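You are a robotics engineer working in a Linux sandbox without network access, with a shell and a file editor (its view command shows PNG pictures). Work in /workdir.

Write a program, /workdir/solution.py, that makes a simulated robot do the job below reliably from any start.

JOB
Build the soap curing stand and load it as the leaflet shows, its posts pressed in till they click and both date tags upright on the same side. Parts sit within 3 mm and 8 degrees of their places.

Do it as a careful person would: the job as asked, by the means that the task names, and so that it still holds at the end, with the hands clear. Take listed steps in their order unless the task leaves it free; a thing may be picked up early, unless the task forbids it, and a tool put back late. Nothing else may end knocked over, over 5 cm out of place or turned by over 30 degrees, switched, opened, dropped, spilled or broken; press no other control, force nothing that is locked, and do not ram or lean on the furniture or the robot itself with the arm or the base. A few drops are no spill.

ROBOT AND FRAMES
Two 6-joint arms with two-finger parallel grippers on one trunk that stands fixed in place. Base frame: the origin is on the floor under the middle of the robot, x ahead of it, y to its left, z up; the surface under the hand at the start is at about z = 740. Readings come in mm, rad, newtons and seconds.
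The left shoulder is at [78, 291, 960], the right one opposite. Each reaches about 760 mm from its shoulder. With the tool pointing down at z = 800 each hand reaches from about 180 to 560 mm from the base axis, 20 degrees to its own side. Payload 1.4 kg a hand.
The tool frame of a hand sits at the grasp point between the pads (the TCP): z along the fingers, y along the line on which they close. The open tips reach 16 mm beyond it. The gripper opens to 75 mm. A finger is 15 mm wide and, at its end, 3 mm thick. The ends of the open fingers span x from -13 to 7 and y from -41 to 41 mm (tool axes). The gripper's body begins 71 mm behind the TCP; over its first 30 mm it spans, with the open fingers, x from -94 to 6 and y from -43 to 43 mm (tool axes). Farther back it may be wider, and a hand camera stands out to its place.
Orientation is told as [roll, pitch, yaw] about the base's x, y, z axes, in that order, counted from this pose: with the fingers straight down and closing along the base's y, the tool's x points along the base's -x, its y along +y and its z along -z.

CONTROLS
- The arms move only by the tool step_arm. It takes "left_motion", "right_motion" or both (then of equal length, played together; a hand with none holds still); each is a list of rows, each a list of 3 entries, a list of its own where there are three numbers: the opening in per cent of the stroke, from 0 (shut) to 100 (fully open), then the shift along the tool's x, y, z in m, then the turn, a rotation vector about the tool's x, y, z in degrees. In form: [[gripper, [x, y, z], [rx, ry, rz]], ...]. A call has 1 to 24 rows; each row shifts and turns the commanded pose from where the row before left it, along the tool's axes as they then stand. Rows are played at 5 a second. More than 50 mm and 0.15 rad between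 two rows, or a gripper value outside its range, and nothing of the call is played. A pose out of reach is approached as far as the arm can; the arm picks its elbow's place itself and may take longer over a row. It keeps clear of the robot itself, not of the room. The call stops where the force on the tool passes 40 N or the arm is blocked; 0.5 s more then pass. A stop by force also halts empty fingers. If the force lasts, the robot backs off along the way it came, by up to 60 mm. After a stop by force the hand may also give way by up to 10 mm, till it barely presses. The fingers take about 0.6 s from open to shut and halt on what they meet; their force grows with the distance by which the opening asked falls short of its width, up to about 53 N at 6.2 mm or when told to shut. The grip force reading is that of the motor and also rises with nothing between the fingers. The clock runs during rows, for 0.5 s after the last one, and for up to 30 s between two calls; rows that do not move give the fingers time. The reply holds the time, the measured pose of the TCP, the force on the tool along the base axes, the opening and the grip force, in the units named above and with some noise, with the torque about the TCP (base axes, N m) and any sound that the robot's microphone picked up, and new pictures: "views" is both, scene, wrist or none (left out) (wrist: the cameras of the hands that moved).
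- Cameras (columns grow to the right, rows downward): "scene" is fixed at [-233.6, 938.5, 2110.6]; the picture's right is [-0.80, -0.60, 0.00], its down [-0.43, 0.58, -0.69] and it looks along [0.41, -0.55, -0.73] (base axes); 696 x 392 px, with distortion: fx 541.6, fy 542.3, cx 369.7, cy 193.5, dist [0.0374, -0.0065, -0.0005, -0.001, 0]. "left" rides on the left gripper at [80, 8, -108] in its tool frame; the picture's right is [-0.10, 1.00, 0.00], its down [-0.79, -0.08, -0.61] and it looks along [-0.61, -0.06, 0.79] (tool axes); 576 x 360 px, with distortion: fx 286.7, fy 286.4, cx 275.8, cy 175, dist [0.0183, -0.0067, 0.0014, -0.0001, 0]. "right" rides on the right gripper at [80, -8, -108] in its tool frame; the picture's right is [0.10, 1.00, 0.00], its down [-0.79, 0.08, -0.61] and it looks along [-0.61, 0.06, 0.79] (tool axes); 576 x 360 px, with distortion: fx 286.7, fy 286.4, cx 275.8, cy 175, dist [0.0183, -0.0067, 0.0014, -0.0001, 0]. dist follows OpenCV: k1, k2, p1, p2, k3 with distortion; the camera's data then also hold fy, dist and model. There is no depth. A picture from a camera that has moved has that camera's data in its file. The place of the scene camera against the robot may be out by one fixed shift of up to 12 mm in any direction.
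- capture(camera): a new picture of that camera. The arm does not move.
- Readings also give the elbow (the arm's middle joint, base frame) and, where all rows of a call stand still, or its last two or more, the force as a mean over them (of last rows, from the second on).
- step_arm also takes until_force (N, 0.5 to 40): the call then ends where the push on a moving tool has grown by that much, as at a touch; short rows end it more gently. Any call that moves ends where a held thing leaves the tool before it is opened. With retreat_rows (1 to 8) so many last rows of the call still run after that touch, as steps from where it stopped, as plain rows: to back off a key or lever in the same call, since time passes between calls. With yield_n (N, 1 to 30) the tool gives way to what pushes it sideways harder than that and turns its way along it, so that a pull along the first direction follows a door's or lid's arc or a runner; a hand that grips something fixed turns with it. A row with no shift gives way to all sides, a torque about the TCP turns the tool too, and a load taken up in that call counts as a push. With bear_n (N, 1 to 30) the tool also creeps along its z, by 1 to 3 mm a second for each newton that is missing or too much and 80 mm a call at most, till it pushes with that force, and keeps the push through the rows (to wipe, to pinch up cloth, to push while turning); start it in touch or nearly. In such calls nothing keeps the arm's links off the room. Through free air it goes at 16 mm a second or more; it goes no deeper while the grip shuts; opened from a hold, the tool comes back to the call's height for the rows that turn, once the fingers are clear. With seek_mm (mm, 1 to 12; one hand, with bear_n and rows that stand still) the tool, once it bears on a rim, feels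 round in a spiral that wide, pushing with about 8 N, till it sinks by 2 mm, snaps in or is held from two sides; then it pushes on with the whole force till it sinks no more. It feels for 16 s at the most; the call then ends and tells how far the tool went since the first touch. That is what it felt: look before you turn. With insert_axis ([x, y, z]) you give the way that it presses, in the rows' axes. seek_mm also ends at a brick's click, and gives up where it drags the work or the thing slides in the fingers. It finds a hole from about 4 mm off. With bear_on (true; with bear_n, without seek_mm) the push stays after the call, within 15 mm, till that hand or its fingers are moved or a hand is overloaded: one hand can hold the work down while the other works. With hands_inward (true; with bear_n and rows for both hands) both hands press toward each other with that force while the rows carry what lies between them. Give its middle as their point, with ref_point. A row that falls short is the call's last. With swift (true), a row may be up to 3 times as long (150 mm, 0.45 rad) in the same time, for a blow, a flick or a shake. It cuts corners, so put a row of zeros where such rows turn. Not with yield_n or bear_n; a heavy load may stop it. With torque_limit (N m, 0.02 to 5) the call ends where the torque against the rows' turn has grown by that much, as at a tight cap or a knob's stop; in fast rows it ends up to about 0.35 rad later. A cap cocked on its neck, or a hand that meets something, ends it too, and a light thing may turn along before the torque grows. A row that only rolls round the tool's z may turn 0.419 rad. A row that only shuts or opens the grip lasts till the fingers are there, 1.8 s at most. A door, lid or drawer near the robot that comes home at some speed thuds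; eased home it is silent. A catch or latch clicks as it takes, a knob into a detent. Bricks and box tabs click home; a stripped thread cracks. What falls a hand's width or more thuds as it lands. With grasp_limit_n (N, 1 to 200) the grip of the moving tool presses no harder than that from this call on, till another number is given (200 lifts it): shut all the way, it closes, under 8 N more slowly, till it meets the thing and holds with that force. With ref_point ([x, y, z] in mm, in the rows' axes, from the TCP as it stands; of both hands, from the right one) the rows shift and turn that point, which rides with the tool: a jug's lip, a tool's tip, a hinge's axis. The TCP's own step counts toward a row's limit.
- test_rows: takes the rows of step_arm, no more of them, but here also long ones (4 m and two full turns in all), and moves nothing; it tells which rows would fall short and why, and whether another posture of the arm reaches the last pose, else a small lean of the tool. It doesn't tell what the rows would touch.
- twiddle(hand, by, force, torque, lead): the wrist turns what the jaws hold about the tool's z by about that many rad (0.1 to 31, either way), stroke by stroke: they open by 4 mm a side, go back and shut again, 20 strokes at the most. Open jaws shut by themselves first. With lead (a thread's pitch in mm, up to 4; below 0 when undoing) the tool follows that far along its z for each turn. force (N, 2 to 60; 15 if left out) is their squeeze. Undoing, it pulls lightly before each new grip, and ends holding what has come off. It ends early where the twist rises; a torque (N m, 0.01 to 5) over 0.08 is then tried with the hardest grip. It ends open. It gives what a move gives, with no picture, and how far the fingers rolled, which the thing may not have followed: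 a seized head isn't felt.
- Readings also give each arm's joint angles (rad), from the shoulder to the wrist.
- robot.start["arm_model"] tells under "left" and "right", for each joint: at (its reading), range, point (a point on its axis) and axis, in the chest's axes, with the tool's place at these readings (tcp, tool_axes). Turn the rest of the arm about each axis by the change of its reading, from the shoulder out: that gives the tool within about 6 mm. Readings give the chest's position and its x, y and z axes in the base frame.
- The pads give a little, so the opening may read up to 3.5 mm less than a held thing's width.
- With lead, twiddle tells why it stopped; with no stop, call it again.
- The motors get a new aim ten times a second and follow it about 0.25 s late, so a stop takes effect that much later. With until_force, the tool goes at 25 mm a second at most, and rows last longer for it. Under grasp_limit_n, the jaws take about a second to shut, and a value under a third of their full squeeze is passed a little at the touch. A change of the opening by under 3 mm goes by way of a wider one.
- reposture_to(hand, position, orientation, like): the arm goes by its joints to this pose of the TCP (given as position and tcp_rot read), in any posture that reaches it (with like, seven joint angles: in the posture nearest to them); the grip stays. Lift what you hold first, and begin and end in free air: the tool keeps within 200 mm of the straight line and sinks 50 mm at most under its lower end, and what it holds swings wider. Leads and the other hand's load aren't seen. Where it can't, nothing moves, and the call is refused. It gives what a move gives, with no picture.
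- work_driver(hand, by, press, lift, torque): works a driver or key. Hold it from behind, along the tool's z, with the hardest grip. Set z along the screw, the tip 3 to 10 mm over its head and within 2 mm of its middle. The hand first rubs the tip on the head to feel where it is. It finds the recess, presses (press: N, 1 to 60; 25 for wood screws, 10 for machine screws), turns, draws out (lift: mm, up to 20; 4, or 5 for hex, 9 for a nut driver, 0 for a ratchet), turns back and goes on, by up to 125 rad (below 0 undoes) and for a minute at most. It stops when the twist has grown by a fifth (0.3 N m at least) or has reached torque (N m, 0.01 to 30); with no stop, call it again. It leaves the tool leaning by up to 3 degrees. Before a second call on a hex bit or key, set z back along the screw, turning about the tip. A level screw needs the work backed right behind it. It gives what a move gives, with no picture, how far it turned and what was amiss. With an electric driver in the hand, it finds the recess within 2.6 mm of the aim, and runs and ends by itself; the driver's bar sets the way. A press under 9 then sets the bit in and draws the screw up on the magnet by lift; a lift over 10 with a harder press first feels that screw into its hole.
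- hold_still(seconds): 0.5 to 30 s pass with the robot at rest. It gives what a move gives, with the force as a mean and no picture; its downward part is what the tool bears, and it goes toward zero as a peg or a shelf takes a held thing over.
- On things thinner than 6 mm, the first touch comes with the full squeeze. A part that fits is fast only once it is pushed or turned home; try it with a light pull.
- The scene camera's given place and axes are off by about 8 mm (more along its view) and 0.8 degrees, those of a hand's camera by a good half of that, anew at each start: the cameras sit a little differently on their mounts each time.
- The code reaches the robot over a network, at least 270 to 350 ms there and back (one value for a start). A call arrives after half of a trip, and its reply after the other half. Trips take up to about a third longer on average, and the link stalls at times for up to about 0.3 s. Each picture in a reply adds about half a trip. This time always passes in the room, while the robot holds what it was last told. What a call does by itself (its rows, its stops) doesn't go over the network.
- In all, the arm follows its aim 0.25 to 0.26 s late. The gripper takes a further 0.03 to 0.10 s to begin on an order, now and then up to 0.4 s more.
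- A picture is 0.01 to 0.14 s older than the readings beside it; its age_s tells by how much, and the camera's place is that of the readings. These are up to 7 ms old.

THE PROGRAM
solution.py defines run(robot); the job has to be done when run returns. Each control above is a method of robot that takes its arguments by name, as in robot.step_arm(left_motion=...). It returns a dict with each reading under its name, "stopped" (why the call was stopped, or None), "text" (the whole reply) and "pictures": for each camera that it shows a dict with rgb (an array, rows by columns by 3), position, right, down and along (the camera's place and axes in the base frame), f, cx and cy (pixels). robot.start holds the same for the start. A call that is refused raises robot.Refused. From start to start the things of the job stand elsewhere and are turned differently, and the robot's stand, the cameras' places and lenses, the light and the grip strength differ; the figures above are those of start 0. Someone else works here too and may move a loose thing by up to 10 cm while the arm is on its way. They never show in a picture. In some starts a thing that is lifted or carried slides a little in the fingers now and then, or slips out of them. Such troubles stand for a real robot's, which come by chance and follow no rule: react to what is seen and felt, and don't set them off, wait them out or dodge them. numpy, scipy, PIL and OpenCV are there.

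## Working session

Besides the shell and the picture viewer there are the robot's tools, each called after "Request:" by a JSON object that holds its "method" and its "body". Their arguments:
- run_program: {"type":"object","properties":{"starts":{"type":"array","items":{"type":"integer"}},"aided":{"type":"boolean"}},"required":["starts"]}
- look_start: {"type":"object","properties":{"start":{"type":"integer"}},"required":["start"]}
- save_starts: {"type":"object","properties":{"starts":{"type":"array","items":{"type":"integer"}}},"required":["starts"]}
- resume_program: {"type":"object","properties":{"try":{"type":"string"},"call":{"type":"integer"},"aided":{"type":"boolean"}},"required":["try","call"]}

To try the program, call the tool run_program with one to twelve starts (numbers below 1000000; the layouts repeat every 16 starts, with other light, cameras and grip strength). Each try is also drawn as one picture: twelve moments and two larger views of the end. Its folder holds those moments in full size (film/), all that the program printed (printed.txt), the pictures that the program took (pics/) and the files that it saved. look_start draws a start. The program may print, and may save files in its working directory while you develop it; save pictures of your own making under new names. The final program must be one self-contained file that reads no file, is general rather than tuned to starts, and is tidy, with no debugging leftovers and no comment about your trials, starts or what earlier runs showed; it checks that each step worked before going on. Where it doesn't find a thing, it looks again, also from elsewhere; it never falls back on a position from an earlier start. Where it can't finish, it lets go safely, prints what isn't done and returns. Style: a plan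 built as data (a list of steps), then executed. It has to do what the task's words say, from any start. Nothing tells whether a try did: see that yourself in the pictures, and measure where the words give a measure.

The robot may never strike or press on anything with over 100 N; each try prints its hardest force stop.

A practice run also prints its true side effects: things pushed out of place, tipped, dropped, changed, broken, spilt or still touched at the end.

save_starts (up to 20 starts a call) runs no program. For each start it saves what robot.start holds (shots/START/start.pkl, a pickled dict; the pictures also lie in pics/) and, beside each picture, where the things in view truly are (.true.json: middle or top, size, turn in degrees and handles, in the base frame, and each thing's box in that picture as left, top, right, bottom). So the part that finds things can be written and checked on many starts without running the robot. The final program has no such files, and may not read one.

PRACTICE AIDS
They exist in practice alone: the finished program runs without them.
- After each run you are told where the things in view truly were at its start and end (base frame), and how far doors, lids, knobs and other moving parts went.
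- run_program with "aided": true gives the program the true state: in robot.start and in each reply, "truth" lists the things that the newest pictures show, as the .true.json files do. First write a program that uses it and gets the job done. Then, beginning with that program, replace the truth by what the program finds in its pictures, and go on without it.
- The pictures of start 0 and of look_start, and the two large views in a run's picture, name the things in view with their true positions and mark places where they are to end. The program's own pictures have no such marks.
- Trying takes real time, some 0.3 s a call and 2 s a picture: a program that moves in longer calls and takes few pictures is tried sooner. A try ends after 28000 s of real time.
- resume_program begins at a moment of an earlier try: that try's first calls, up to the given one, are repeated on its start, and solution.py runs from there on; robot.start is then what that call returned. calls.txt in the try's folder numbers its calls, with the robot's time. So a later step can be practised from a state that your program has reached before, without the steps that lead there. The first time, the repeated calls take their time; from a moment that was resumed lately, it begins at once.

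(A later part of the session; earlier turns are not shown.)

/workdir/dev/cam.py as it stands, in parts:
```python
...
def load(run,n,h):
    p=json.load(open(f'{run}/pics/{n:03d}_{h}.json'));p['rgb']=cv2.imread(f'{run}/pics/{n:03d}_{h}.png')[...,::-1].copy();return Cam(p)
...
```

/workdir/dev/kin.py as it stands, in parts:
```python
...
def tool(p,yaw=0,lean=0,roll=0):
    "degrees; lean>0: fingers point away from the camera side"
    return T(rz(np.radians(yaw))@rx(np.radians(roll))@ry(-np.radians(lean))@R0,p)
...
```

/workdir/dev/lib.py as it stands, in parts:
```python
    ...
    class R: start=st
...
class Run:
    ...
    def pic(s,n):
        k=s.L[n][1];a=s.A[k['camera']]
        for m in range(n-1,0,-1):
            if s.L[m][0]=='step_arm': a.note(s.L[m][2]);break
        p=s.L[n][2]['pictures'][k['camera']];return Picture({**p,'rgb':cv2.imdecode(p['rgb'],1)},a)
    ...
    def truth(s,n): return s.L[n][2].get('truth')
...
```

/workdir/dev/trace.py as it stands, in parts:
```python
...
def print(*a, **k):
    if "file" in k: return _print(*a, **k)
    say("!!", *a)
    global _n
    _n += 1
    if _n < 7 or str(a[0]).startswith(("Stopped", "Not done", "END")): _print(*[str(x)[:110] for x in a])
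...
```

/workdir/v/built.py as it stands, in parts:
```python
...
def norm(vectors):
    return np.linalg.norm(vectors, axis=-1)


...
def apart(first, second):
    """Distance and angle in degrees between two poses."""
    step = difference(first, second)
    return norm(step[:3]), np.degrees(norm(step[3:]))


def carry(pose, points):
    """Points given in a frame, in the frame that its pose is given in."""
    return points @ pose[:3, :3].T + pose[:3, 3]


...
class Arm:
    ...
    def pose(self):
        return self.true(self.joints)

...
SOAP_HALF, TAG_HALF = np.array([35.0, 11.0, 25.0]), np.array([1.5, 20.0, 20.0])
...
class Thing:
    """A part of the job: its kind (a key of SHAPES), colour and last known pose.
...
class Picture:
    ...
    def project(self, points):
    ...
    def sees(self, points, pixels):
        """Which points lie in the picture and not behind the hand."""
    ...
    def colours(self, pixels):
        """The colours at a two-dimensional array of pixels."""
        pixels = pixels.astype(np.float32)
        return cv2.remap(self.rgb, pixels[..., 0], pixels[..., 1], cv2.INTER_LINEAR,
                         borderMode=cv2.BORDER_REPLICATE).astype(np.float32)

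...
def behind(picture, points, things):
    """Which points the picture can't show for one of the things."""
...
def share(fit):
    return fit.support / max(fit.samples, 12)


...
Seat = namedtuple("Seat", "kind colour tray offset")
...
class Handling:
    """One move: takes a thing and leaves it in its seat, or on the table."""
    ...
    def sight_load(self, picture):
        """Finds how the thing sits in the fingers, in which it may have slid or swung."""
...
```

View /workdir/v/a.png

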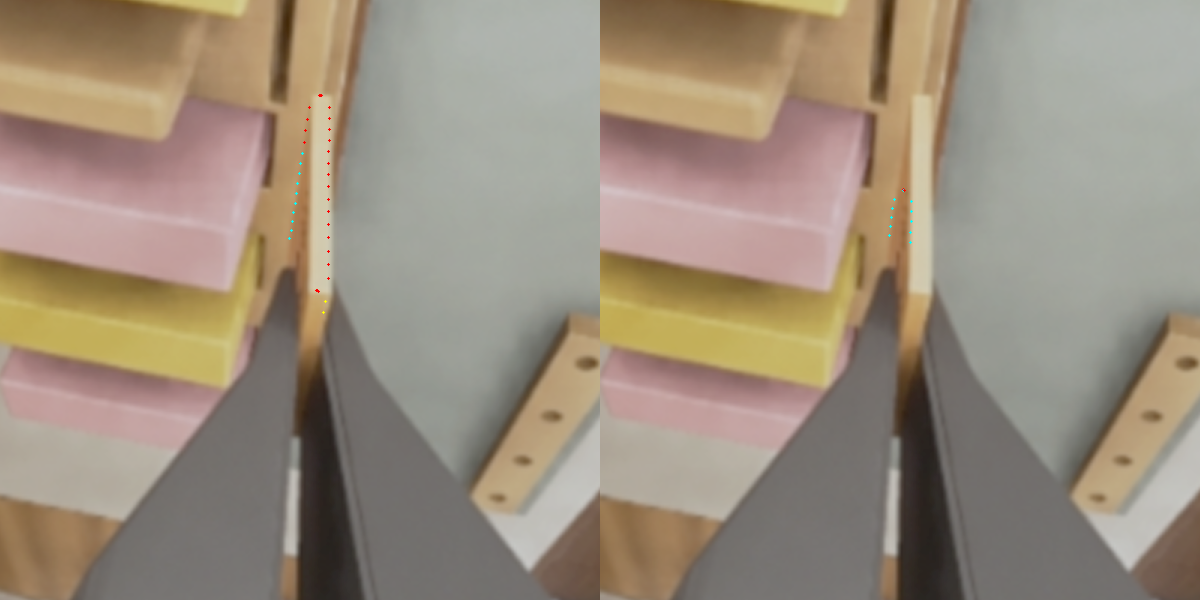

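```bash
cd /workdir/dev; grep -n "def white_balance" -A14 ../src/45_search.py; cat > w24.py <<'E'
from ld import *
out={}
for d in sys.argv[2:]:
    try: R=Run(d)
    except Exception as e: print(d,e);continue
    data={};top={'left':[],'right':[]}
    xs=[x for x in R.S if x[1] in('stock','tray') or x[1].startswith('confirm')]
    done=set()
    for x in xs:
        n=x[0]
        if n in done or R.L[n][0]!='capture' or n>520: continue
        done.add(n);p=R.pic(n);T=[]
        top[p.arm.name].append(np.percentile(p.raw.reshape(-1,3)[::7].max(1),99.8))
        for k,c,M,seat in x[3]: T.append(Thing(k,c,M));T[-1].seat=seat
        tr=R.truth(n) or []
        for t in T:
            if t.kind not in('soap',) or not t.seat or norm(t.position-p.pose[:3,3])>300: continue
            g=np.array(list(itertools.product((-.6,-.2,.2,.6),(-.3,.3))))
            pts=np.vstack([np.c_[g,np.ones(8)],np.c_[g,-np.ones(8)],np.c_[np.ones(8),g[:,::-1]],np.c_[-np.ones(8),g[:,::-1]]])*SOAP_HALF
            W=carry(t.pose,pts);px=p.project(W);ok=p.sees(W,px)&~behind(p,W,T)
            if p.width>12 and x[4]: continue
            if ok.any(): data.setdefault((p.arm.name,t.colour),[]).append(p.colours(px[None])[0][ok])
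    out[d]=({k:np.vstack(v) for k,v in data.items()},{k:(np.percentile(v,90) if v else 0) for k,v in top.items()},{a:R.A[a].white_balance for a in R.A})
pickle.dump(out,open(sys.argv[1],'wb'))
E
A=$(ls ../runs | grep -E "^(022|023|028|029)_"); (timeout 560 python w24.py ../v/r1.pkl $(echo "$A" | awk 'NR%2==0') & timeout 560 python w24.py ../v/r2.pkl $(echo "$A" | awk 'NR%2==1'); wait)
cat > w25.py <<'E'
import pickle,numpy as np
o={**pickle.load(open('../v/r1.pkl','rb')),**pickle.load(open('../v/r2.pkl','rb'))}
for d in sorted(o):
    D,top,wb=o[d];a='right';s=''
    L=np.log(D[a,'honey']+6) if (a,'honey') in D else None
    if L is None: continue
    for lo,hi in((4.6,5.0),(5.0,5.15),(5.15,5.25),(5.25,5.35),(5.35,5.45),(5.45,5.6)):
        m=(L[:,1]>=lo)&(L[:,1]<hi)
        s+=' | %5.2f %4.2f'%(np.median(L[m,0]-L[m,1]),np.median(L[m,1]-L[m,2])) if m.sum()>5 else ' |           '
    print(d[-7:],'%3d'%top[a],np.round(wb[a],2),s)
E
python w25.py
```

```text
66:    def white_balance(self, pictures):
67-        """The gains of red, green and blue that give the bare table its colour in one camera's pictures."""
68-        points, logs = self.grid(10, TABLE_Z), []
69-        bare = (self.inside(points, MAT_X, MAT_Y) < -25) & (self.inside(points, TABLE_X, TABLE_Y) > 25)
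70-        points = points[bare & ((abs(points - self.leaflet[0][:3, 3])[:, 1] > 240) | (points[:, 0] < self.origin[0]))]
71-        for picture in pictures:
72-            pixels = picture.project(points)
73-            logs.append(np.log(picture.colours(pixels[None])[0] + 6)[picture.sees(points, pixels)])
74-        red, green, blue = np.vstack(logs).T
75-        return np.exp([TABLE_TINT[0] - np.median(red - green), 0, np.median(green - blue) - TABLE_TINT[1]])
76-
77-
78-# The ways in which a thing can rest: its turn, the height of its middle and the yaws that differ.
79-STANCES = {"soap": [(np.eye(4), 25, 180), (turn(X, 90), 11, 180), (turn(Y, 90), 35, 180)],
80-           "tag": [(np.eye(4), 20, 180), (turn(Y, 90), 1.5, 90)],
start16 255 [1.03 1.   0.98]  |  0.27 0.79 |  0.26 0.95 |  0.22 0.96 |  0.21 0.97 |  0.17 0.90 |  0.08 0.72
start21 255 [0.97 1.   1.08]  |  0.28 0.61 |  0.23 0.96 |  0.20 0.96 |  0.18 0.92 |            |           
start22 248 [1.04 1.   0.99]  |  0.27 0.92 |  0.24 1.01 |  0.21 1.01 |  0.18 0.95 |  0.15 0.76 |           
start23 252 [1.01 1.   0.98]  |  0.26 0.95 |  0.21 0.97 |  0.19 0.98 |  0.17 0.94 |            |           
start24 255 [1.01 1.   1.  ]  |  0.28 0.95 |  0.25 0.80 |  0.24 0.89 |  0.20 0.94 |  0.16 0.85 |  0.09 0.73
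start28 255 [0.96 1.   1.03]  |  0.26 0.89 |  0.22 0.94 |  0.19 0.87 |  0.14 0.73 |  0.11 0.58 |           
start29 255 [0.94 1.   1.08]  |  0.21 0.69 |  0.18 0.86 |  0.14 0.81 |  0.13 0.77 |  0.10 0.65 |           
start30 255 [1.04 1.   0.96]  |  0.33 0.64 |  0.29 0.66 |  0.22 0.66 |  0.18 0.83 |  0.13 0.80 |  0.02 0.58
start42 255 [1. 1. 1.]  |  0.26 0.74 |  0.24 0.90 |  0.20 0.97 |  0.17 0.90 |  0.16 0.80 |           
start65 255 [1.03 1.   0.98]  |  0.31 0.59 |  0.29 1.04 |  0.24 1.01 |  0.20 0.93 |  0.15 0.74 |  0.08 0.55
start67 245 [1.06 1.   0.96]  |  0.28 0.97 |  0.23 0.96 |  0.20 0.97 |  0.19 0.92 |  0.15 0.77 |           
start68 255 [1.05 1.   0.97]  |            |  0.29 1.02 |  0.26 1.00 |  0.22 0.99 |  0.16 0.95 |  0.08 0.78
start73 246 [1.02 1.   1.  ]  |  0.28 0.99 |  0.22 0.93 |  0.18 0.84 |  0.16 0.77 |            |           
start74 233 [0.99 1.   1.04]  |  0.21 0.90 |  0.19 0.95 |  0.14 0.79 |  0.10 0.56 |  0.05 0.12 |           
start75 243 [1.01 1.   0.99]  |  0.27 1.05 |  0.23 1.03 |  0.19 0.99 |  0.14 0.74 |  0.12 0.64 |           
start78 254 [1.01 1.   1.06]  |  0.29 0.59 |  0.23 0.89 |  0.20 0.95 |  0.17 0.95 |  0.15 0.83 |           
start79 254 [0.98 1.   1.04]  |  0.26 0.97 |  0.23 0.94 |  0.20 0.96 |  0.17 0.94 |            |           
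start81 237 [0.97 1.   1.07]  |  0.25 0.88 |  0.20 0.91 |  0.14 0.73 |  0.11 0.60 |  0.10 0.56 |           
start82 255 [1.01 1.   0.97]  |  0.29 1.01 |  0.25 1.05 |  0.22 1.01 |  0.18 0.92 |  0.13 0.70 |           
start83 255 [0.96 1.   1.  ]  |  0.28 0.92 |  0.26 0.91 |  0.23 0.89 |  0.19 0.88 |  0.11 0.77 |  0.05 0.65
start84 230 [0.95 1.   1.03]  |  0.21 0.93 |  0.15 0.84 |  0.08 0.59 |  0.07 0.57 |  0.06 0.50 |           
start85 255 [1.   1.   0.99]  |  0.28 1.01 |  0.25 0.96 |  0.22 0.93 |  0.18 0.87 |  0.15 0.75 |           
start86 255 [0.96 1.   1.06]  |  0.26 0.77 |  0.23 0.94 |  0.17 0.88 |  0.13 0.77 |  0.10 0.65 |           
start87 246 [0.98 1.   1.05]  |  0.27 0.95 |  0.21 0.98 |  0.15 0.82 |  0.14 0.75 |  0.08 0.50 |           
start88 255 [0.98 1.   0.99]  |  0.29 1.01 |  0.23 0.99 |  0.20 0.96 |  0.17 0.85 |            |           
start89 255 [0.95 1.   1.09]  |  0.25 0.90 |  0.20 0.87 |  0.18 0.89 |  0.13 0.66 |            |           
start90 252 [1.04 1.   0.99]  |  0.31 0.60 |  0.21 0.88 |  0.18 0.92 |  0.15 0.78 |  0.12 0.61 |           
```

```bash
cd /workdir; sed -n 78,237p src/45_search.py
```

```text
# The ways in which a thing can rest: its turn, the height of its middle and the yaws that differ.
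STANCES = {"soap": [(np.eye(4), 25, 180), (turn(X, 90), 11, 180), (turn(Y, 90), 35, 180)],
           "tag": [(np.eye(4), 20, 180), (turn(Y, 90), 1.5, 90)],
           "post": [(np.eye(4), 56, 1), (turn(Y, 90), 9, 360)],
           "base": [(np.eye(4), 0, 180)], "deck": [(np.eye(4), 0, 180)]}
# The ways in which it can lean on something after a fall.
LEANING = {"soap": [(turn(X, 30), 27, 360), (turn(X, 60), 22, 360), (turn(Y, 30), 39, 360), (turn(Y, 60), 42, 360)],
           "tag": [(turn(Y, 30), 18, 360), (turn(Y, 60), 11, 360)],
           "post": [(turn(Y, tilt), 5 + 50 * abs(np.cos(np.radians(tilt))), 360) for tilt in (25, 50, 70, 110, 130, 155)]}
# The share of its edges by which a thing is surely known.
SURE = {"soap": 0.52, "tag": 0.44, "post": 0.42, "base": 0.4, "deck": 0.45}
CELL, POST_PITCH = np.array([5.0, 5.0, 10.0]), 52.0


class Search:
    """Finds things by the colours that several pictures agree on in a grid of space."""

    def __init__(self, pictures, table, centre, radius, top=850):
        self.pictures, self.table = pictures, table
        low = np.maximum(centre[:2] - radius, table.origin[:2] + (TABLE_X[0], -TABLE_Y))
        high = np.minimum(centre[:2] + radius, table.origin[:2] + (TABLE_X[1], TABLE_Y - 20))
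        self.grid = np.moveaxis(np.mgrid[low[0]:high[0]:CELL[0], low[1]:high[1]:CELL[1],
                                         TABLE_Z + 6:top:CELL[2]], 0, -1).astype(np.float32)
        self.votes = np.zeros((len(COLOURS),) + self.grid.shape[:3], np.float32)
        for picture in pictures:
            labels = picture.labels(self.grid)
            weight = np.minimum(1, (380 / norm(self.grid - picture.pose[:3, 3])) ** 3)
            for number, votes in enumerate(self.votes):
                votes += weight * (labels == number)

    def occupancy(self, colour, others):
        """How surely each cell outside the known things is filled with a colour."""
        own, grey = self.votes[list(COLOURS).index(colour)], self.votes[GREY]
        if colour == "wood":
            own = own + 0.7 * self.votes[list(COLOURS).index("orange")]
        filled = own / (own + 2 * grey + 0.4 * (self.votes.sum(0) - own - grey) + 0.2)
        some = filled > 0.05
        known = Obstacles(others, [self.table.leaflet] + self.table.holders)
        filled[some] *= known.gaps(self.grid[some], far=6.0) > 4
        return filled

    def guesses(self, filled, boxes, stances):
        """For each stance and yaw of a shape: its pose, its height, and the best score and layer by place."""
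        corners = np.array(list(itertools.product((-1, 0, 1), repeat=3)))
        inner = [centre + corners * np.maximum(half - 5, 0) for centre, half in boxes]
        outer = np.vstack([(points + corners * 14)[abs(corners).sum(1) % 3 > 0] for points in inner])
        reach = norm(outer).max()
        pad = np.ceil(reach / CELL).astype(int)
        padded = np.pad(filled, np.c_[pad, pad])

        def mean(points):
            cells = np.unique((points / CELL).round().astype(int), axis=0) + pad
            return sum(padded[x:, y:, z:][tuple(slice(n) for n in filled.shape)] for x, y, z in cells) / len(cells)

        for stance, height, yaws in stances:
            lift = self.grid[..., 2] - self.table.ground(self.grid) - height
            unlikely = np.clip((abs(lift) - 5) / 40, 0, 0.25) + 9 * (lift < -6)
            for yaw in range(0, yaws, 5 if reach > 80 else 15):
                pose = turn(Z, yaw) @ stance
                around = carry(pose, outer)
                score = mean(carry(pose, np.vstack(inner))) - 0.7 * mean(around[around[:, 2] > -height]) - unlikely
                yield pose, height, score.max(2), score.argmax(2)

    def find_posts(self, others):
        """The four posts that stand in a row, and the bar that holds them."""
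        places = POST_PITCH * np.array([-1.5, -0.5, 0.5, 1.5])[:, None] * Y
        boxes = [(place, SHAPES["post"].boxes[0][1]) for place in places]
        pose, height, score, _ = max(self.guesses(self.occupancy("wood", others), boxes, [(np.eye(4), 56, 180)]),
                                     key=lambda guess: guess[2].max())
        middle = self.grid[np.unravel_index(score.argmax(), score.shape)][0].astype(float)
        pose = shift(np.r_[middle[:2], MAT_Z + height]) @ pose
        posts = [Thing("post", "wood", shift(place)) for place in carry(pose, places)]
        for post in posts + posts:
            post.pose = refit(self.pictures, post, spread((4, 4, 0.5), 0.3), (7, 5, 3, 2), others + posts).pose
        row = posts[-1].position - posts[0].position
        bar = level(np.mean([post.position for post in posts], 0) - (height - 7) * Z, heading(row))
        return (posts, (bar, np.array([112.0, 20.0, 7.0]))) if score.max() > 0.3 else ([], None)

    def is_likely(self, thing, fit, others, fallen):
        """Whether the edges and the colour of a find agree with the pictures, and there is room for it."""
        core = carry(thing.pose, CORNERS * thing.shape.boxes[0][1] / 2)
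        sunk = -2 if thing.kind == "post" else 3
        gaps = [Obstacles([other]).gaps(core).min() + sunk * (other.kind in TRAY_TOP) for other in others]
        if min(gaps + [Obstacles([], [PLATFORM]).gaps(core).min()]) < 0 or fit.samples < 60:
            return False
        if fallen and thing.kind in LEANING:
            return (share(fit) > SURE[thing.kind] and seen_twice(self.pictures, thing, others)
                    and filling(self.pictures, thing, others) > SURE[thing.kind] + 0.1)
        return share(fit) > 0.3

    def best_of(self, thing, starts, prior, others):
        """Moves a thing to the best of the fits from several starting poses, and returns that."""
        fits = []
        for thing.pose in starts:
            fits.append(refit(self.pictures, thing, prior, (9, 6, 4, 3, 2), others))
        for _ in range(2):
            thing.pose = max(fits, key=merit).pose
            fits.append(refit(self.pictures, thing, prior, (6, 4, 3, 2), others))
        thing.pose = max(fits, key=merit).pose
        return max(fits, key=merit)

    def find(self, kind, colour, count, others, fallen, hints=()):
        """Up to count things of a kind and colour that are not among the others.

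        hints are lists of poses to try before those that the colours point to.
        """
        stances, prior = STANCES[kind][:1 if kind == "tag" else None], spread((12, 12, 3), (5, 5, 20))
        if fallen and kind in LEANING:
            stances, prior = STANCES[kind] + LEANING[kind], spread((12, 12, 6), (12, 12, 20))
        guesses = self.guesses(self.occupancy(colour, others), SHAPES[kind].boxes[:1], stances)
        poses, heights, scores, layers = (np.array(part) for part in zip(*guesses))
        floor, found = self.grid[:, :, 0], []

        def peaks():
            for _ in range(count + 3):
                if scores.max() > 0.12:
                    distance = norm(floor - floor[np.unravel_index(scores.max(0).argmax(), floor.shape[:2])])
                    local = np.where(distance < 25, scores, -9).reshape(len(poses), -1)
                    scores[:, distance < 18] = -9
                    yield [start(k, local[k].argmax()) for k in np.argsort(-local.max(1))[:30 if fallen else 8]]

        def start(k, number):
            cell = np.unravel_index(number, floor.shape[:2])
            position = self.grid[cell][layers[k][cell]].astype(float)
            resting = self.table.ground(position) + heights[k]
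            return shift(np.r_[position[:2], resting if position[2] < resting + 9 else position[2]]) @ poses[k]

        for starts in itertools.chain(hints, peaks()):
            thing = Thing(kind, colour, None)
            fit = self.best_of(thing, starts, prior, others)
            if self.is_likely(thing, fit, others + [other for _, other in found], fallen):
                if kind in ("tag", "post") and thing.pose[2, 2] < 0.95:
                    thing.pose = (print_up if kind == "tag" else foot_down)(self.pictures, thing, others)
                found.append((fit, thing))
                scores[:, thing.covers(floor, 12)] = -9
            if sum(share(fit) > 0.6 for fit, _ in found) >= count:
                break
        return [thing for _, thing in sorted(found, key=lambda entry: -share(entry[0]))[:count]]


def print_up(pictures, tag, others):
    """A tag's pose, turned so that the print is in its upper half."""
    face, ink = np.moveaxis(np.mgrid[0:1, -17:18, -17:18], 0, -1)[0].astype(float), 0.1 * Z
    points = carry(tag.pose, face)
    for picture in pictures:
        pixels = picture.project(points)
        slant = abs(unit(picture.pose[:3, 3] - tag.position) @ tag.pose[:3, 0])
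        if slant > 0.4 and picture.sees(points, pixels).all() and not behind(picture, points[::17, ::17].reshape(-1, 3), others).any():
            light = np.log(picture.colours(pixels).sum(-1) + 18)
            strokes = cv2.morphologyEx(light, cv2.MORPH_BLACKHAT, np.ones((7, 7), np.uint8))
            ink = ink + (strokes[..., None] * face).sum((0, 1))
    return tag.pose @ max((turn(X, angle) for angle in (0, 90, 180, 270)), key=lambda turned: turned[:3, 2] @ ink)


def foot_down(pictures, post, others):
    """A post's pose, turned so that its blunt and its pointed peg are where the pictures show them."""
    fits = [fit_edges(pictures, post, post.pose @ turn(X, angle), spread(3, 3), (3, 2, 2), others) for angle in (0, 180)]
    return max(fits, key=merit).pose
```

```bash
cd /workdir/dev; cat > t20.py <<'E'
# replays all in-hand fits and compares them with the truth
from ld import *
class O: pass
rows=[]
for d in sys.argv[2:]:
    try: R=Run(d)
    except Exception as e: continue
    first=False
    for i,x in enumerate(R.S):
        if x[1]=='move': first=True
        if x[1]!='load' or not first: continue
        first=False;n=x[0];p=R.pic(n);hold=dict(x[4])[p.arm.name];T=[]
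        for k,c,M,seat in x[3]: T.append(Thing(k,c,M));T[-1].seat=seat and Seat(*seat)
        t=min(T,key=lambda t:norm(t.position-(p.tool@hold)[:3,3])) 
        mv=[y for y in R.S[:i] if y[1].startswith('confirm')][-1][1][8:]
        if t.name!=mv or t.kind=='deck': continue
        h=Handling.__new__(Handling);h.arm=p.arm;p.arm.hold=hold;h.thing=t;h.anchor=hold;h.scene=O();h.scene.others=lambda t:[u for u in T if u is not t]
        f=h.sight_load(p)
        u=min([u for u in R.truth(n) or [] if t.kind in u['name'] and (t.kind=='post' or t.colour in u['name'])],key=lambda u:norm(np.array(u['centre'])-t.position),default=None)
        if u is None or norm(np.array(u['centre'])-t.position)>45: continue
        fold=lambda a:min(a,180-a)
        tilt=lambda M:np.degrees(np.arccos(min(1,abs(M[2,2]))))
        rows.append((d,n,t.name,share(f),f.samples,apart(p.tool@hold,t.pose),t.position-u['centre'],tilt(t.pose)-fold(u['tilt']),tilt(p.tool@hold)-fold(u['tilt'])))
pickle.dump(rows,open(sys.argv[1],'wb'))
E
cat > t20.sh <<'E'
A=$(ls ../runs | grep -E "^(${2:-022|023|028|029})_"); (timeout 570 python t20.py ../v/$1a.pkl $(echo "$A" | awk 'NR%2==0') & timeout 570 python t20.py ../v/$1b.pkl $(echo "$A" | awk 'NR%2==1'); wait)
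python - $1 <<'P'
import pickle,sys,numpy as np
np.set_printoptions(precision=1,suppress=True)
r=pickle.load(open('../v/%sa.pkl'%sys.argv[1],'rb'))+pickle.load(open('../v/%sb.pkl'%sys.argv[1],'rb'));print(len(r))
for k in('honey','rose','clay','charcoal','orange','blue','post'):
    g=[x for x in r if k in x[2]]
    if g: print(k,len(g),'share',np.percentile([x[3] for x in g],[0,5,50]).round(2).tolist(),'tilt err',np.percentile([abs(x[7]) for x in g],[50,95,100]),'moved',sum(max(x[5])>4 for x in g))
for x in r:
    if abs(x[7])>4 or np.linalg.norm(x[6])>7: print(x[0],x[1],x[2],'%.2f n%d'%x[3:5],'moved %.0f/%.0f'%x[5],'err',x[6],'tilt err %.0f (before %.0f)'%x[7:9])
P
E
time sh t20.sh old
```

```text
481
honey 92 share [0.52, 0.61, 0.81] tilt err [ 0.5  3.2 12.4] moved 16
rose 103 share [0.55, 0.62, 0.8] tilt err [ 0.5  2.4 10.5] moved 14
clay 113 share [0.5, 0.72, 0.83] tilt err [ 0.4  6.8 15.7] moved 12
charcoal 105 share [0.56, 0.69, 0.83] tilt err [ 0.6  1.4 11.8] moved 11
orange 29 share [0.6, 0.67, 0.87] tilt err [0.5 1.3 1.5] moved 1
blue 30 share [0.77, 0.8, 0.86] tilt err [0.6 1.1 1.4] moved 0
post 9 share [0.66, 0.67, 0.74] tilt err [0.5 0.9 1. ] moved 0
023_start24 426 rose soap 0.62 n78 moved 4/1 err [-15.9   0.7   1.2] tilt err 0 (before 1)
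028_start73 83 charcoal soap 0.69 n78 moved 1/1 err [-6.   1.8 -3.3] tilt err 0 (before -1)
028_start73 202 clay soap 0.74 n78 moved 9/8 err [-6.3 -4.3 -1.9] tilt err 15 (before 15)
028_start79 133 clay soap 0.80 n78 moved 4/8 err [-5.7  1.5  0.7] tilt err 7 (before 1)
028_start79 137 clay soap 0.59 n78 moved 2/1 err [-3.2 -0.1  3.6] tilt err -10 (before -11)
029_start85 382 rose soap 0.67 n48 moved 10/11 err [ 1.7  1.8 -7.8] tilt err 10 (before -0)
029_start89 132 clay soap 0.50 n78 moved 1/2 err [-5.9  0.4  3.8] tilt err 16 (before 15)
029_start92 106 clay soap 0.87 n78 moved 4/8 err [-4.5  0.8  1.2] tilt err 7 (before -1)
029_start92 157 clay soap 0.66 n78 moved 0/0 err [-2.9 -1.9  0.7] tilt err -6 (before -6)
029_start92 296 clay soap 0.73 n78 moved 1/0 err [-1.8  0.1  1. ] tilt err -6 (before -6)
029_start92 327 clay soap 0.83 n48 moved 5/7 err [-0.7 -1.8 -2.9] tilt err 6 (before -1)
029_start92 601 rose soap 0.66 n78 moved 26/3 err [ 7.3  0.3 -8.6] tilt err 2 (before -0)
023_start30 397 honey soap 0.84 n78 moved 10/11 err [ 1.6 -1.8 -7.1] tilt err 11 (before 0)
028_start65 418 honey soap 0.85 n78 moved 12/13 err [-0.9 -4.  -5.3] tilt err 9 (before -4)
028_start68 114 clay soap 0.73 n48 moved 4/8 err [  3.7   1.3 -10.3] tilt err 7 (before -1)
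028_start78 335 rose soap 0.66 n78 moved 1/0 err [-3.9  0.5 -0.1] tilt err -4 (before -4)
029_start84 133 clay soap 0.82 n78 moved 5/8 err [  3.1   2.  -10.6] tilt err 7 (before -1)
029_start84 162 charcoal soap 0.67 n78 moved 4/9 err [-18.6   2.2  -2. ] tilt err 8 (before 0)
029_start84 165 charcoal soap 0.64 n78 moved 0/0 err [-15.6  -6.4   3.9] tilt err -12 (before -12)
029_start84 640 orange tag 0.60 n19 moved 23/0 err [-0.8 24.5 -2.2] tilt err -1 (before -0)
029_start88 351 honey soap 0.78 n48 moved 7/9 err [ 0.9 -1.3 -5. ] tilt err 9 (before -0)
029_start88 458 rose soap 0.55 n78 moved 7/10 err [-14.9   3.7  -1. ] tilt err 8 (before -0)
029_start88 462 rose soap 0.78 n78 moved 11/1 err [-0.8  3.2  3.5] tilt err -9 (before -9)
029_start90 384 honey soap 0.82 n78 moved 9/13 err [-1.5 -2.2 -8.5] tilt err 12 (before -0)
real	1m1.962s
user	1m55.885s
sys	0m0.567s
```

```bash
cd /workdir; wc -l src/*.py; cat src/20_arm.py
```

```text
    97 src/10_geometry.py
   204 src/20_arm.py
   128 src/25_shapes.py
   267 src/30_picture.py
   167 src/40_trays.py
   246 src/45_search.py
   105 src/50_room.py
   333 src/60_planner.py
   328 src/70_scene.py
   454 src/80_job.py
    42 src/90_plan.py
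  2371 total
# ---------------------------------------------------------------------------------- arms

UPPER_ARM, FOREARM, FOREARM_BEND = 264.0, np.hypot(60, 245), np.arctan2(60, 245)
WRIST_LINK = 74.0
WRIST_TO_TCP = np.array([44.0, 0.0, 166.3])
JOINT_LOW = np.array([-2.58, -1.535, 0.035, -1.535, 0.035, -2.059])
JOINT_HIGH = np.array([3.01, 2.059, 3.05, 1.535, 3.106, 2.059])
STROKE = 75.0
# The joints give with the posture, but only slowly: by about so many rad in a row.
GIVE_PACE = 0.012


def spin(axis, angle):
    """Rotation matrices about a coordinate axis (0, 1, 2) for an array of angles."""
    matrix = np.zeros(np.shape(angle) + (3, 3))
    first, second = (axis + 1) % 3, (axis + 2) % 3
    matrix[..., axis, axis] = 1
    matrix[..., first, first] = matrix[..., second, second] = np.cos(angle)
    matrix[..., second, first] = np.sin(angle)
    matrix[..., first, second] = -np.sin(angle)
    return matrix


class Chain:
    """The kinematics of one arm as drawn. All methods take arrays of joints or poses."""

    def __init__(self, side):
        self.side = side
        self.shoulder = np.array([60.0, 300.0 * side, 960.0])
        self.flange = np.array([[1, 0, 0], [0, 0, -side], [0, side, 0]], float)

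    def links(self, joints):
        """Elbow, end of the forearm and wrist."""
        azimuth = -self.side * joints[..., :1]
        pitch = np.cumsum(joints[..., 1:4], axis=-1) - [0, FOREARM_BEND, 0]
        lengths = np.array([UPPER_ARM, FOREARM, WRIST_LINK])
        out = 20 + np.cumsum(lengths * np.sin(pitch), axis=-1)
        up = np.cumsum(lengths * np.cos(pitch), axis=-1)
        return self.shoulder + np.stack([out * np.cos(azimuth), out * np.sin(azimuth), up], -1)

    def forward(self, joints):
        rotation = (spin(2, -self.side * joints[..., 0]) @ spin(1, joints[..., 1:4].sum(-1))
                    @ spin(0, -self.side * joints[..., 4]) @ spin(1, joints[..., 5]) @ self.flange)
        pose = np.zeros(joints.shape[:-1] + (4, 4))
        pose[..., :3, :3] = rotation
        pose[..., :3, 3] = self.links(joints)[..., 2, :] + rotation @ WRIST_TO_TCP
        pose[..., 3, 3] = 1
        return pose

    def solve(self, pose):
        """The joints for a pose, and by how many mm the arm could stretch farther."""
        rotation = pose[..., :3, :3]
        wrist = pose[..., :3, 3] - rotation @ WRIST_TO_TCP - self.shoulder
        azimuth = np.arctan2(wrist[..., 1], wrist[..., 0])
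        local = spin(2, -azimuth) @ rotation
        pitch = np.arctan2(local[..., 0, 2], local[..., 2, 2]) % (2 * np.pi)
        out = norm(wrist[..., :2]) - 20 - WRIST_LINK * np.sin(pitch)
        up = wrist[..., 2] - WRIST_LINK * np.cos(pitch)
        span = np.hypot(out, up)
        bend = np.arccos(np.clip((span ** 2 - UPPER_ARM ** 2 - FOREARM ** 2)
                                 / (2 * UPPER_ARM * FOREARM), -1, 1))
        upper = np.arctan2(out, up) - np.arctan2(FOREARM * np.sin(bend),
                                                 UPPER_ARM + FOREARM * np.cos(bend))
        elbow = bend + FOREARM_BEND
        local = spin(1, -pitch) @ local
        swing = np.arctan2(local[..., 2, 2], -self.side * local[..., 1, 2])
        local = spin(0, self.side * swing) @ local @ self.flange.T
        joints = np.stack([-self.side * azimuth, upper, elbow, pitch - upper - elbow, swing,
                           np.arctan2(local[..., 0, 2], local[..., 0, 0])], -1)
        return joints, UPPER_ARM + FOREARM - span


def sag(joints):
    """How far the arm's own weight bends its joints, against a middling posture."""
    pitch = np.cumsum(joints[..., 1:4], axis=-1) - [0, FOREARM_BEND, 0]
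    lever = np.sin(pitch)
    hand = (1.0 + 0.8 * np.sin(joints[..., 4])) * lever[..., 2]
    bent = np.zeros_like(joints)
    bent[..., 1] = 0.03 * (8.7 * lever[..., 0] + 5.2 * lever[..., 1] + hand - 10)
    bent[..., 2] = 0.2 * (5.2 * lever[..., 1] + hand - 5.5)
    bent[..., 3] = 0.35 * (hand - 0.7)
    return np.radians(bent)


class Arm:
    """One arm. Poses are true ones: the errors of its readings are taken out here.

    error holds the offsets of the six joints, the shift of the shoulder and the step by
    which the camera sits off its mount.
    """

    def __init__(self, robot, name, side):
        self.robot, self.name, self.side = robot, name, side
        self.chain = Chain(side)
        self.error = np.zeros(15)
        self.note(robot.start)
        self.mount = inverse(self.read) @ camera_pose(robot.start["pictures"][name])
        self.fingertip, self.white_balance = None, np.ones(3)
        self.opening, self.asked, self.aimed = self.width, self.width, self.joints
        self.load, self.hold, self.span = None, None, 0.0
        self.heard = ""

    def note(self, reply):
        roll, pitch, yaw = np.degrees(reply[self.name + "_tcp_rot"])
        self.read = (shift(reply[self.name + "_position"]) @ turn(Z, yaw) @ turn(Y, pitch)
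                     @ turn(X, roll) @ turn(Y, 180))
        self.joints = self.chain.solve(self.read)[0]
        self.width = reply[self.name + "_gripper_width"]
        self.force = np.array(reply[self.name + "_contact_force"])

    def true(self, joints, error=None):
        error = self.error if error is None else error
        return shift(error[6:9]) @ self.chain.forward(joints + error[:6] + sag(joints))

    def true_joints(self, joints):
        return self.chain.solve(self.true(joints))[0]

    @property
    def pose(self):
        return self.true(self.joints)

    @property
    def aim(self):
        """The pose that the last move was meant to reach."""
        return self.true(self.aimed)

    @property
    def eye(self):
        """The camera's pose in the tool frame."""
        return self.mount @ twist(self.error[9:])

    def solve(self, pose):
        """The joint readings for true poses, and the room left (below 0: out of reach)."""
        joints, stretch = self.chain.solve(shift(-self.error[6:9]) @ pose)
        joints = joints - self.error[:6]
        joints = joints - sag(joints)
        limits = np.minimum(joints - JOINT_LOW, JOINT_HIGH - joints).min(-1)
        elbow = np.maximum(joints[..., 2] - FOREARM_BEND, 0)
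        stretch = np.minimum(stretch, (UPPER_ARM + FOREARM) * (1 - np.cos(elbow / 2)))
        return joints, np.minimum(stretch - 4, 150 * (limits - 0.04))

    def send(self, steps, **options):
        """Plays steps of the tool. Returns whether the robot stopped them.

        The fingers take up a new opening only once they are well away from where they were.
        """
        gone = np.cumsum([norm(step[:3]) for step in steps])
        grips = np.clip(100 * np.where(gone < min(50, gone[-1]), self.asked, self.opening) / STROKE, 0, 100)
        rows = [[grip, (step[:3] / 1000).tolist(), np.degrees(step[3:]).tolist()]
                for grip, step in zip(grips.tolist(), steps)]
        self.asked = self.opening
        for first in range(0, len(rows), 24):
            reply = self.robot.step_arm(**{self.name + "_motion": rows[first:first + 24]}, **options)
            self.note(reply)
            self.heard += str(reply.get("heard") or "")
            if self.load and self.width < self.span / 2:
                thing, self.load, self.aimed = self.load, None, self.joints
                thing.pose = self.pose @ self.hold
                self.grip(0)
                raise Dropped(thing)
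            if reply["stopped"]:
                self.aimed = self.joints
                return True
        return False

    def play(self, way, onward=False, **options):
        """Moves through a list of joint readings. Returns whether the move was stopped.

        A move starts where the arm has got to, which takes out its droop. An onward move
        starts from the last aim instead, so that pushes on something do not pile up.
        """
        poses = [self.chain.forward(self.aimed) if onward else self.read]
        corners = np.vstack([self.aimed if onward else self.joints, way])
        for joints, give in zip(way, np.diff(self.true_joints(corners) - corners, axis=0)):
            poses += straight(poses[-1], self.chain.forward(joints), 43, abs(give).max() / GIVE_PACE)
        self.aimed = way[-1]
        return self.send([difference(*pair) for pair in zip(poses, poses[1:])], **options)

    def slide(self, pose, pace=20, onward=False, **options):
        """Moves to a pose in a straight line, by pace mm a row."""
        joints = self.solve(np.array(straight(self.aim if onward else self.pose, pose, pace)))[0]
        return self.play(joints, onward, **options)

    def settle(self, pose, point, tolerance):
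        """Moves to a pose till a point of the tool frame is in its place, seen from above.

        Returns False if something keeps the tool from getting down there.
        """
        for _ in range(4):
            self.slide(pose, pace=5)
            astray = carry(self.pose, point) - carry(pose, point)
            if astray[2] > 4 or norm(astray[:2]) < tolerance:
                break
            pose = shift(max(astray[2] - 1, 0) * Z) @ pose
        return astray[2] <= 4

    def look(self):
        return Picture(self.robot.capture(camera=self.name)["pictures"][self.name], self)

    def grip(self, opening, squeeze=None):
        self.opening = opening
        self.send([np.zeros(6)], **({} if squeeze is None else {"grasp_limit_n": squeeze}))
```

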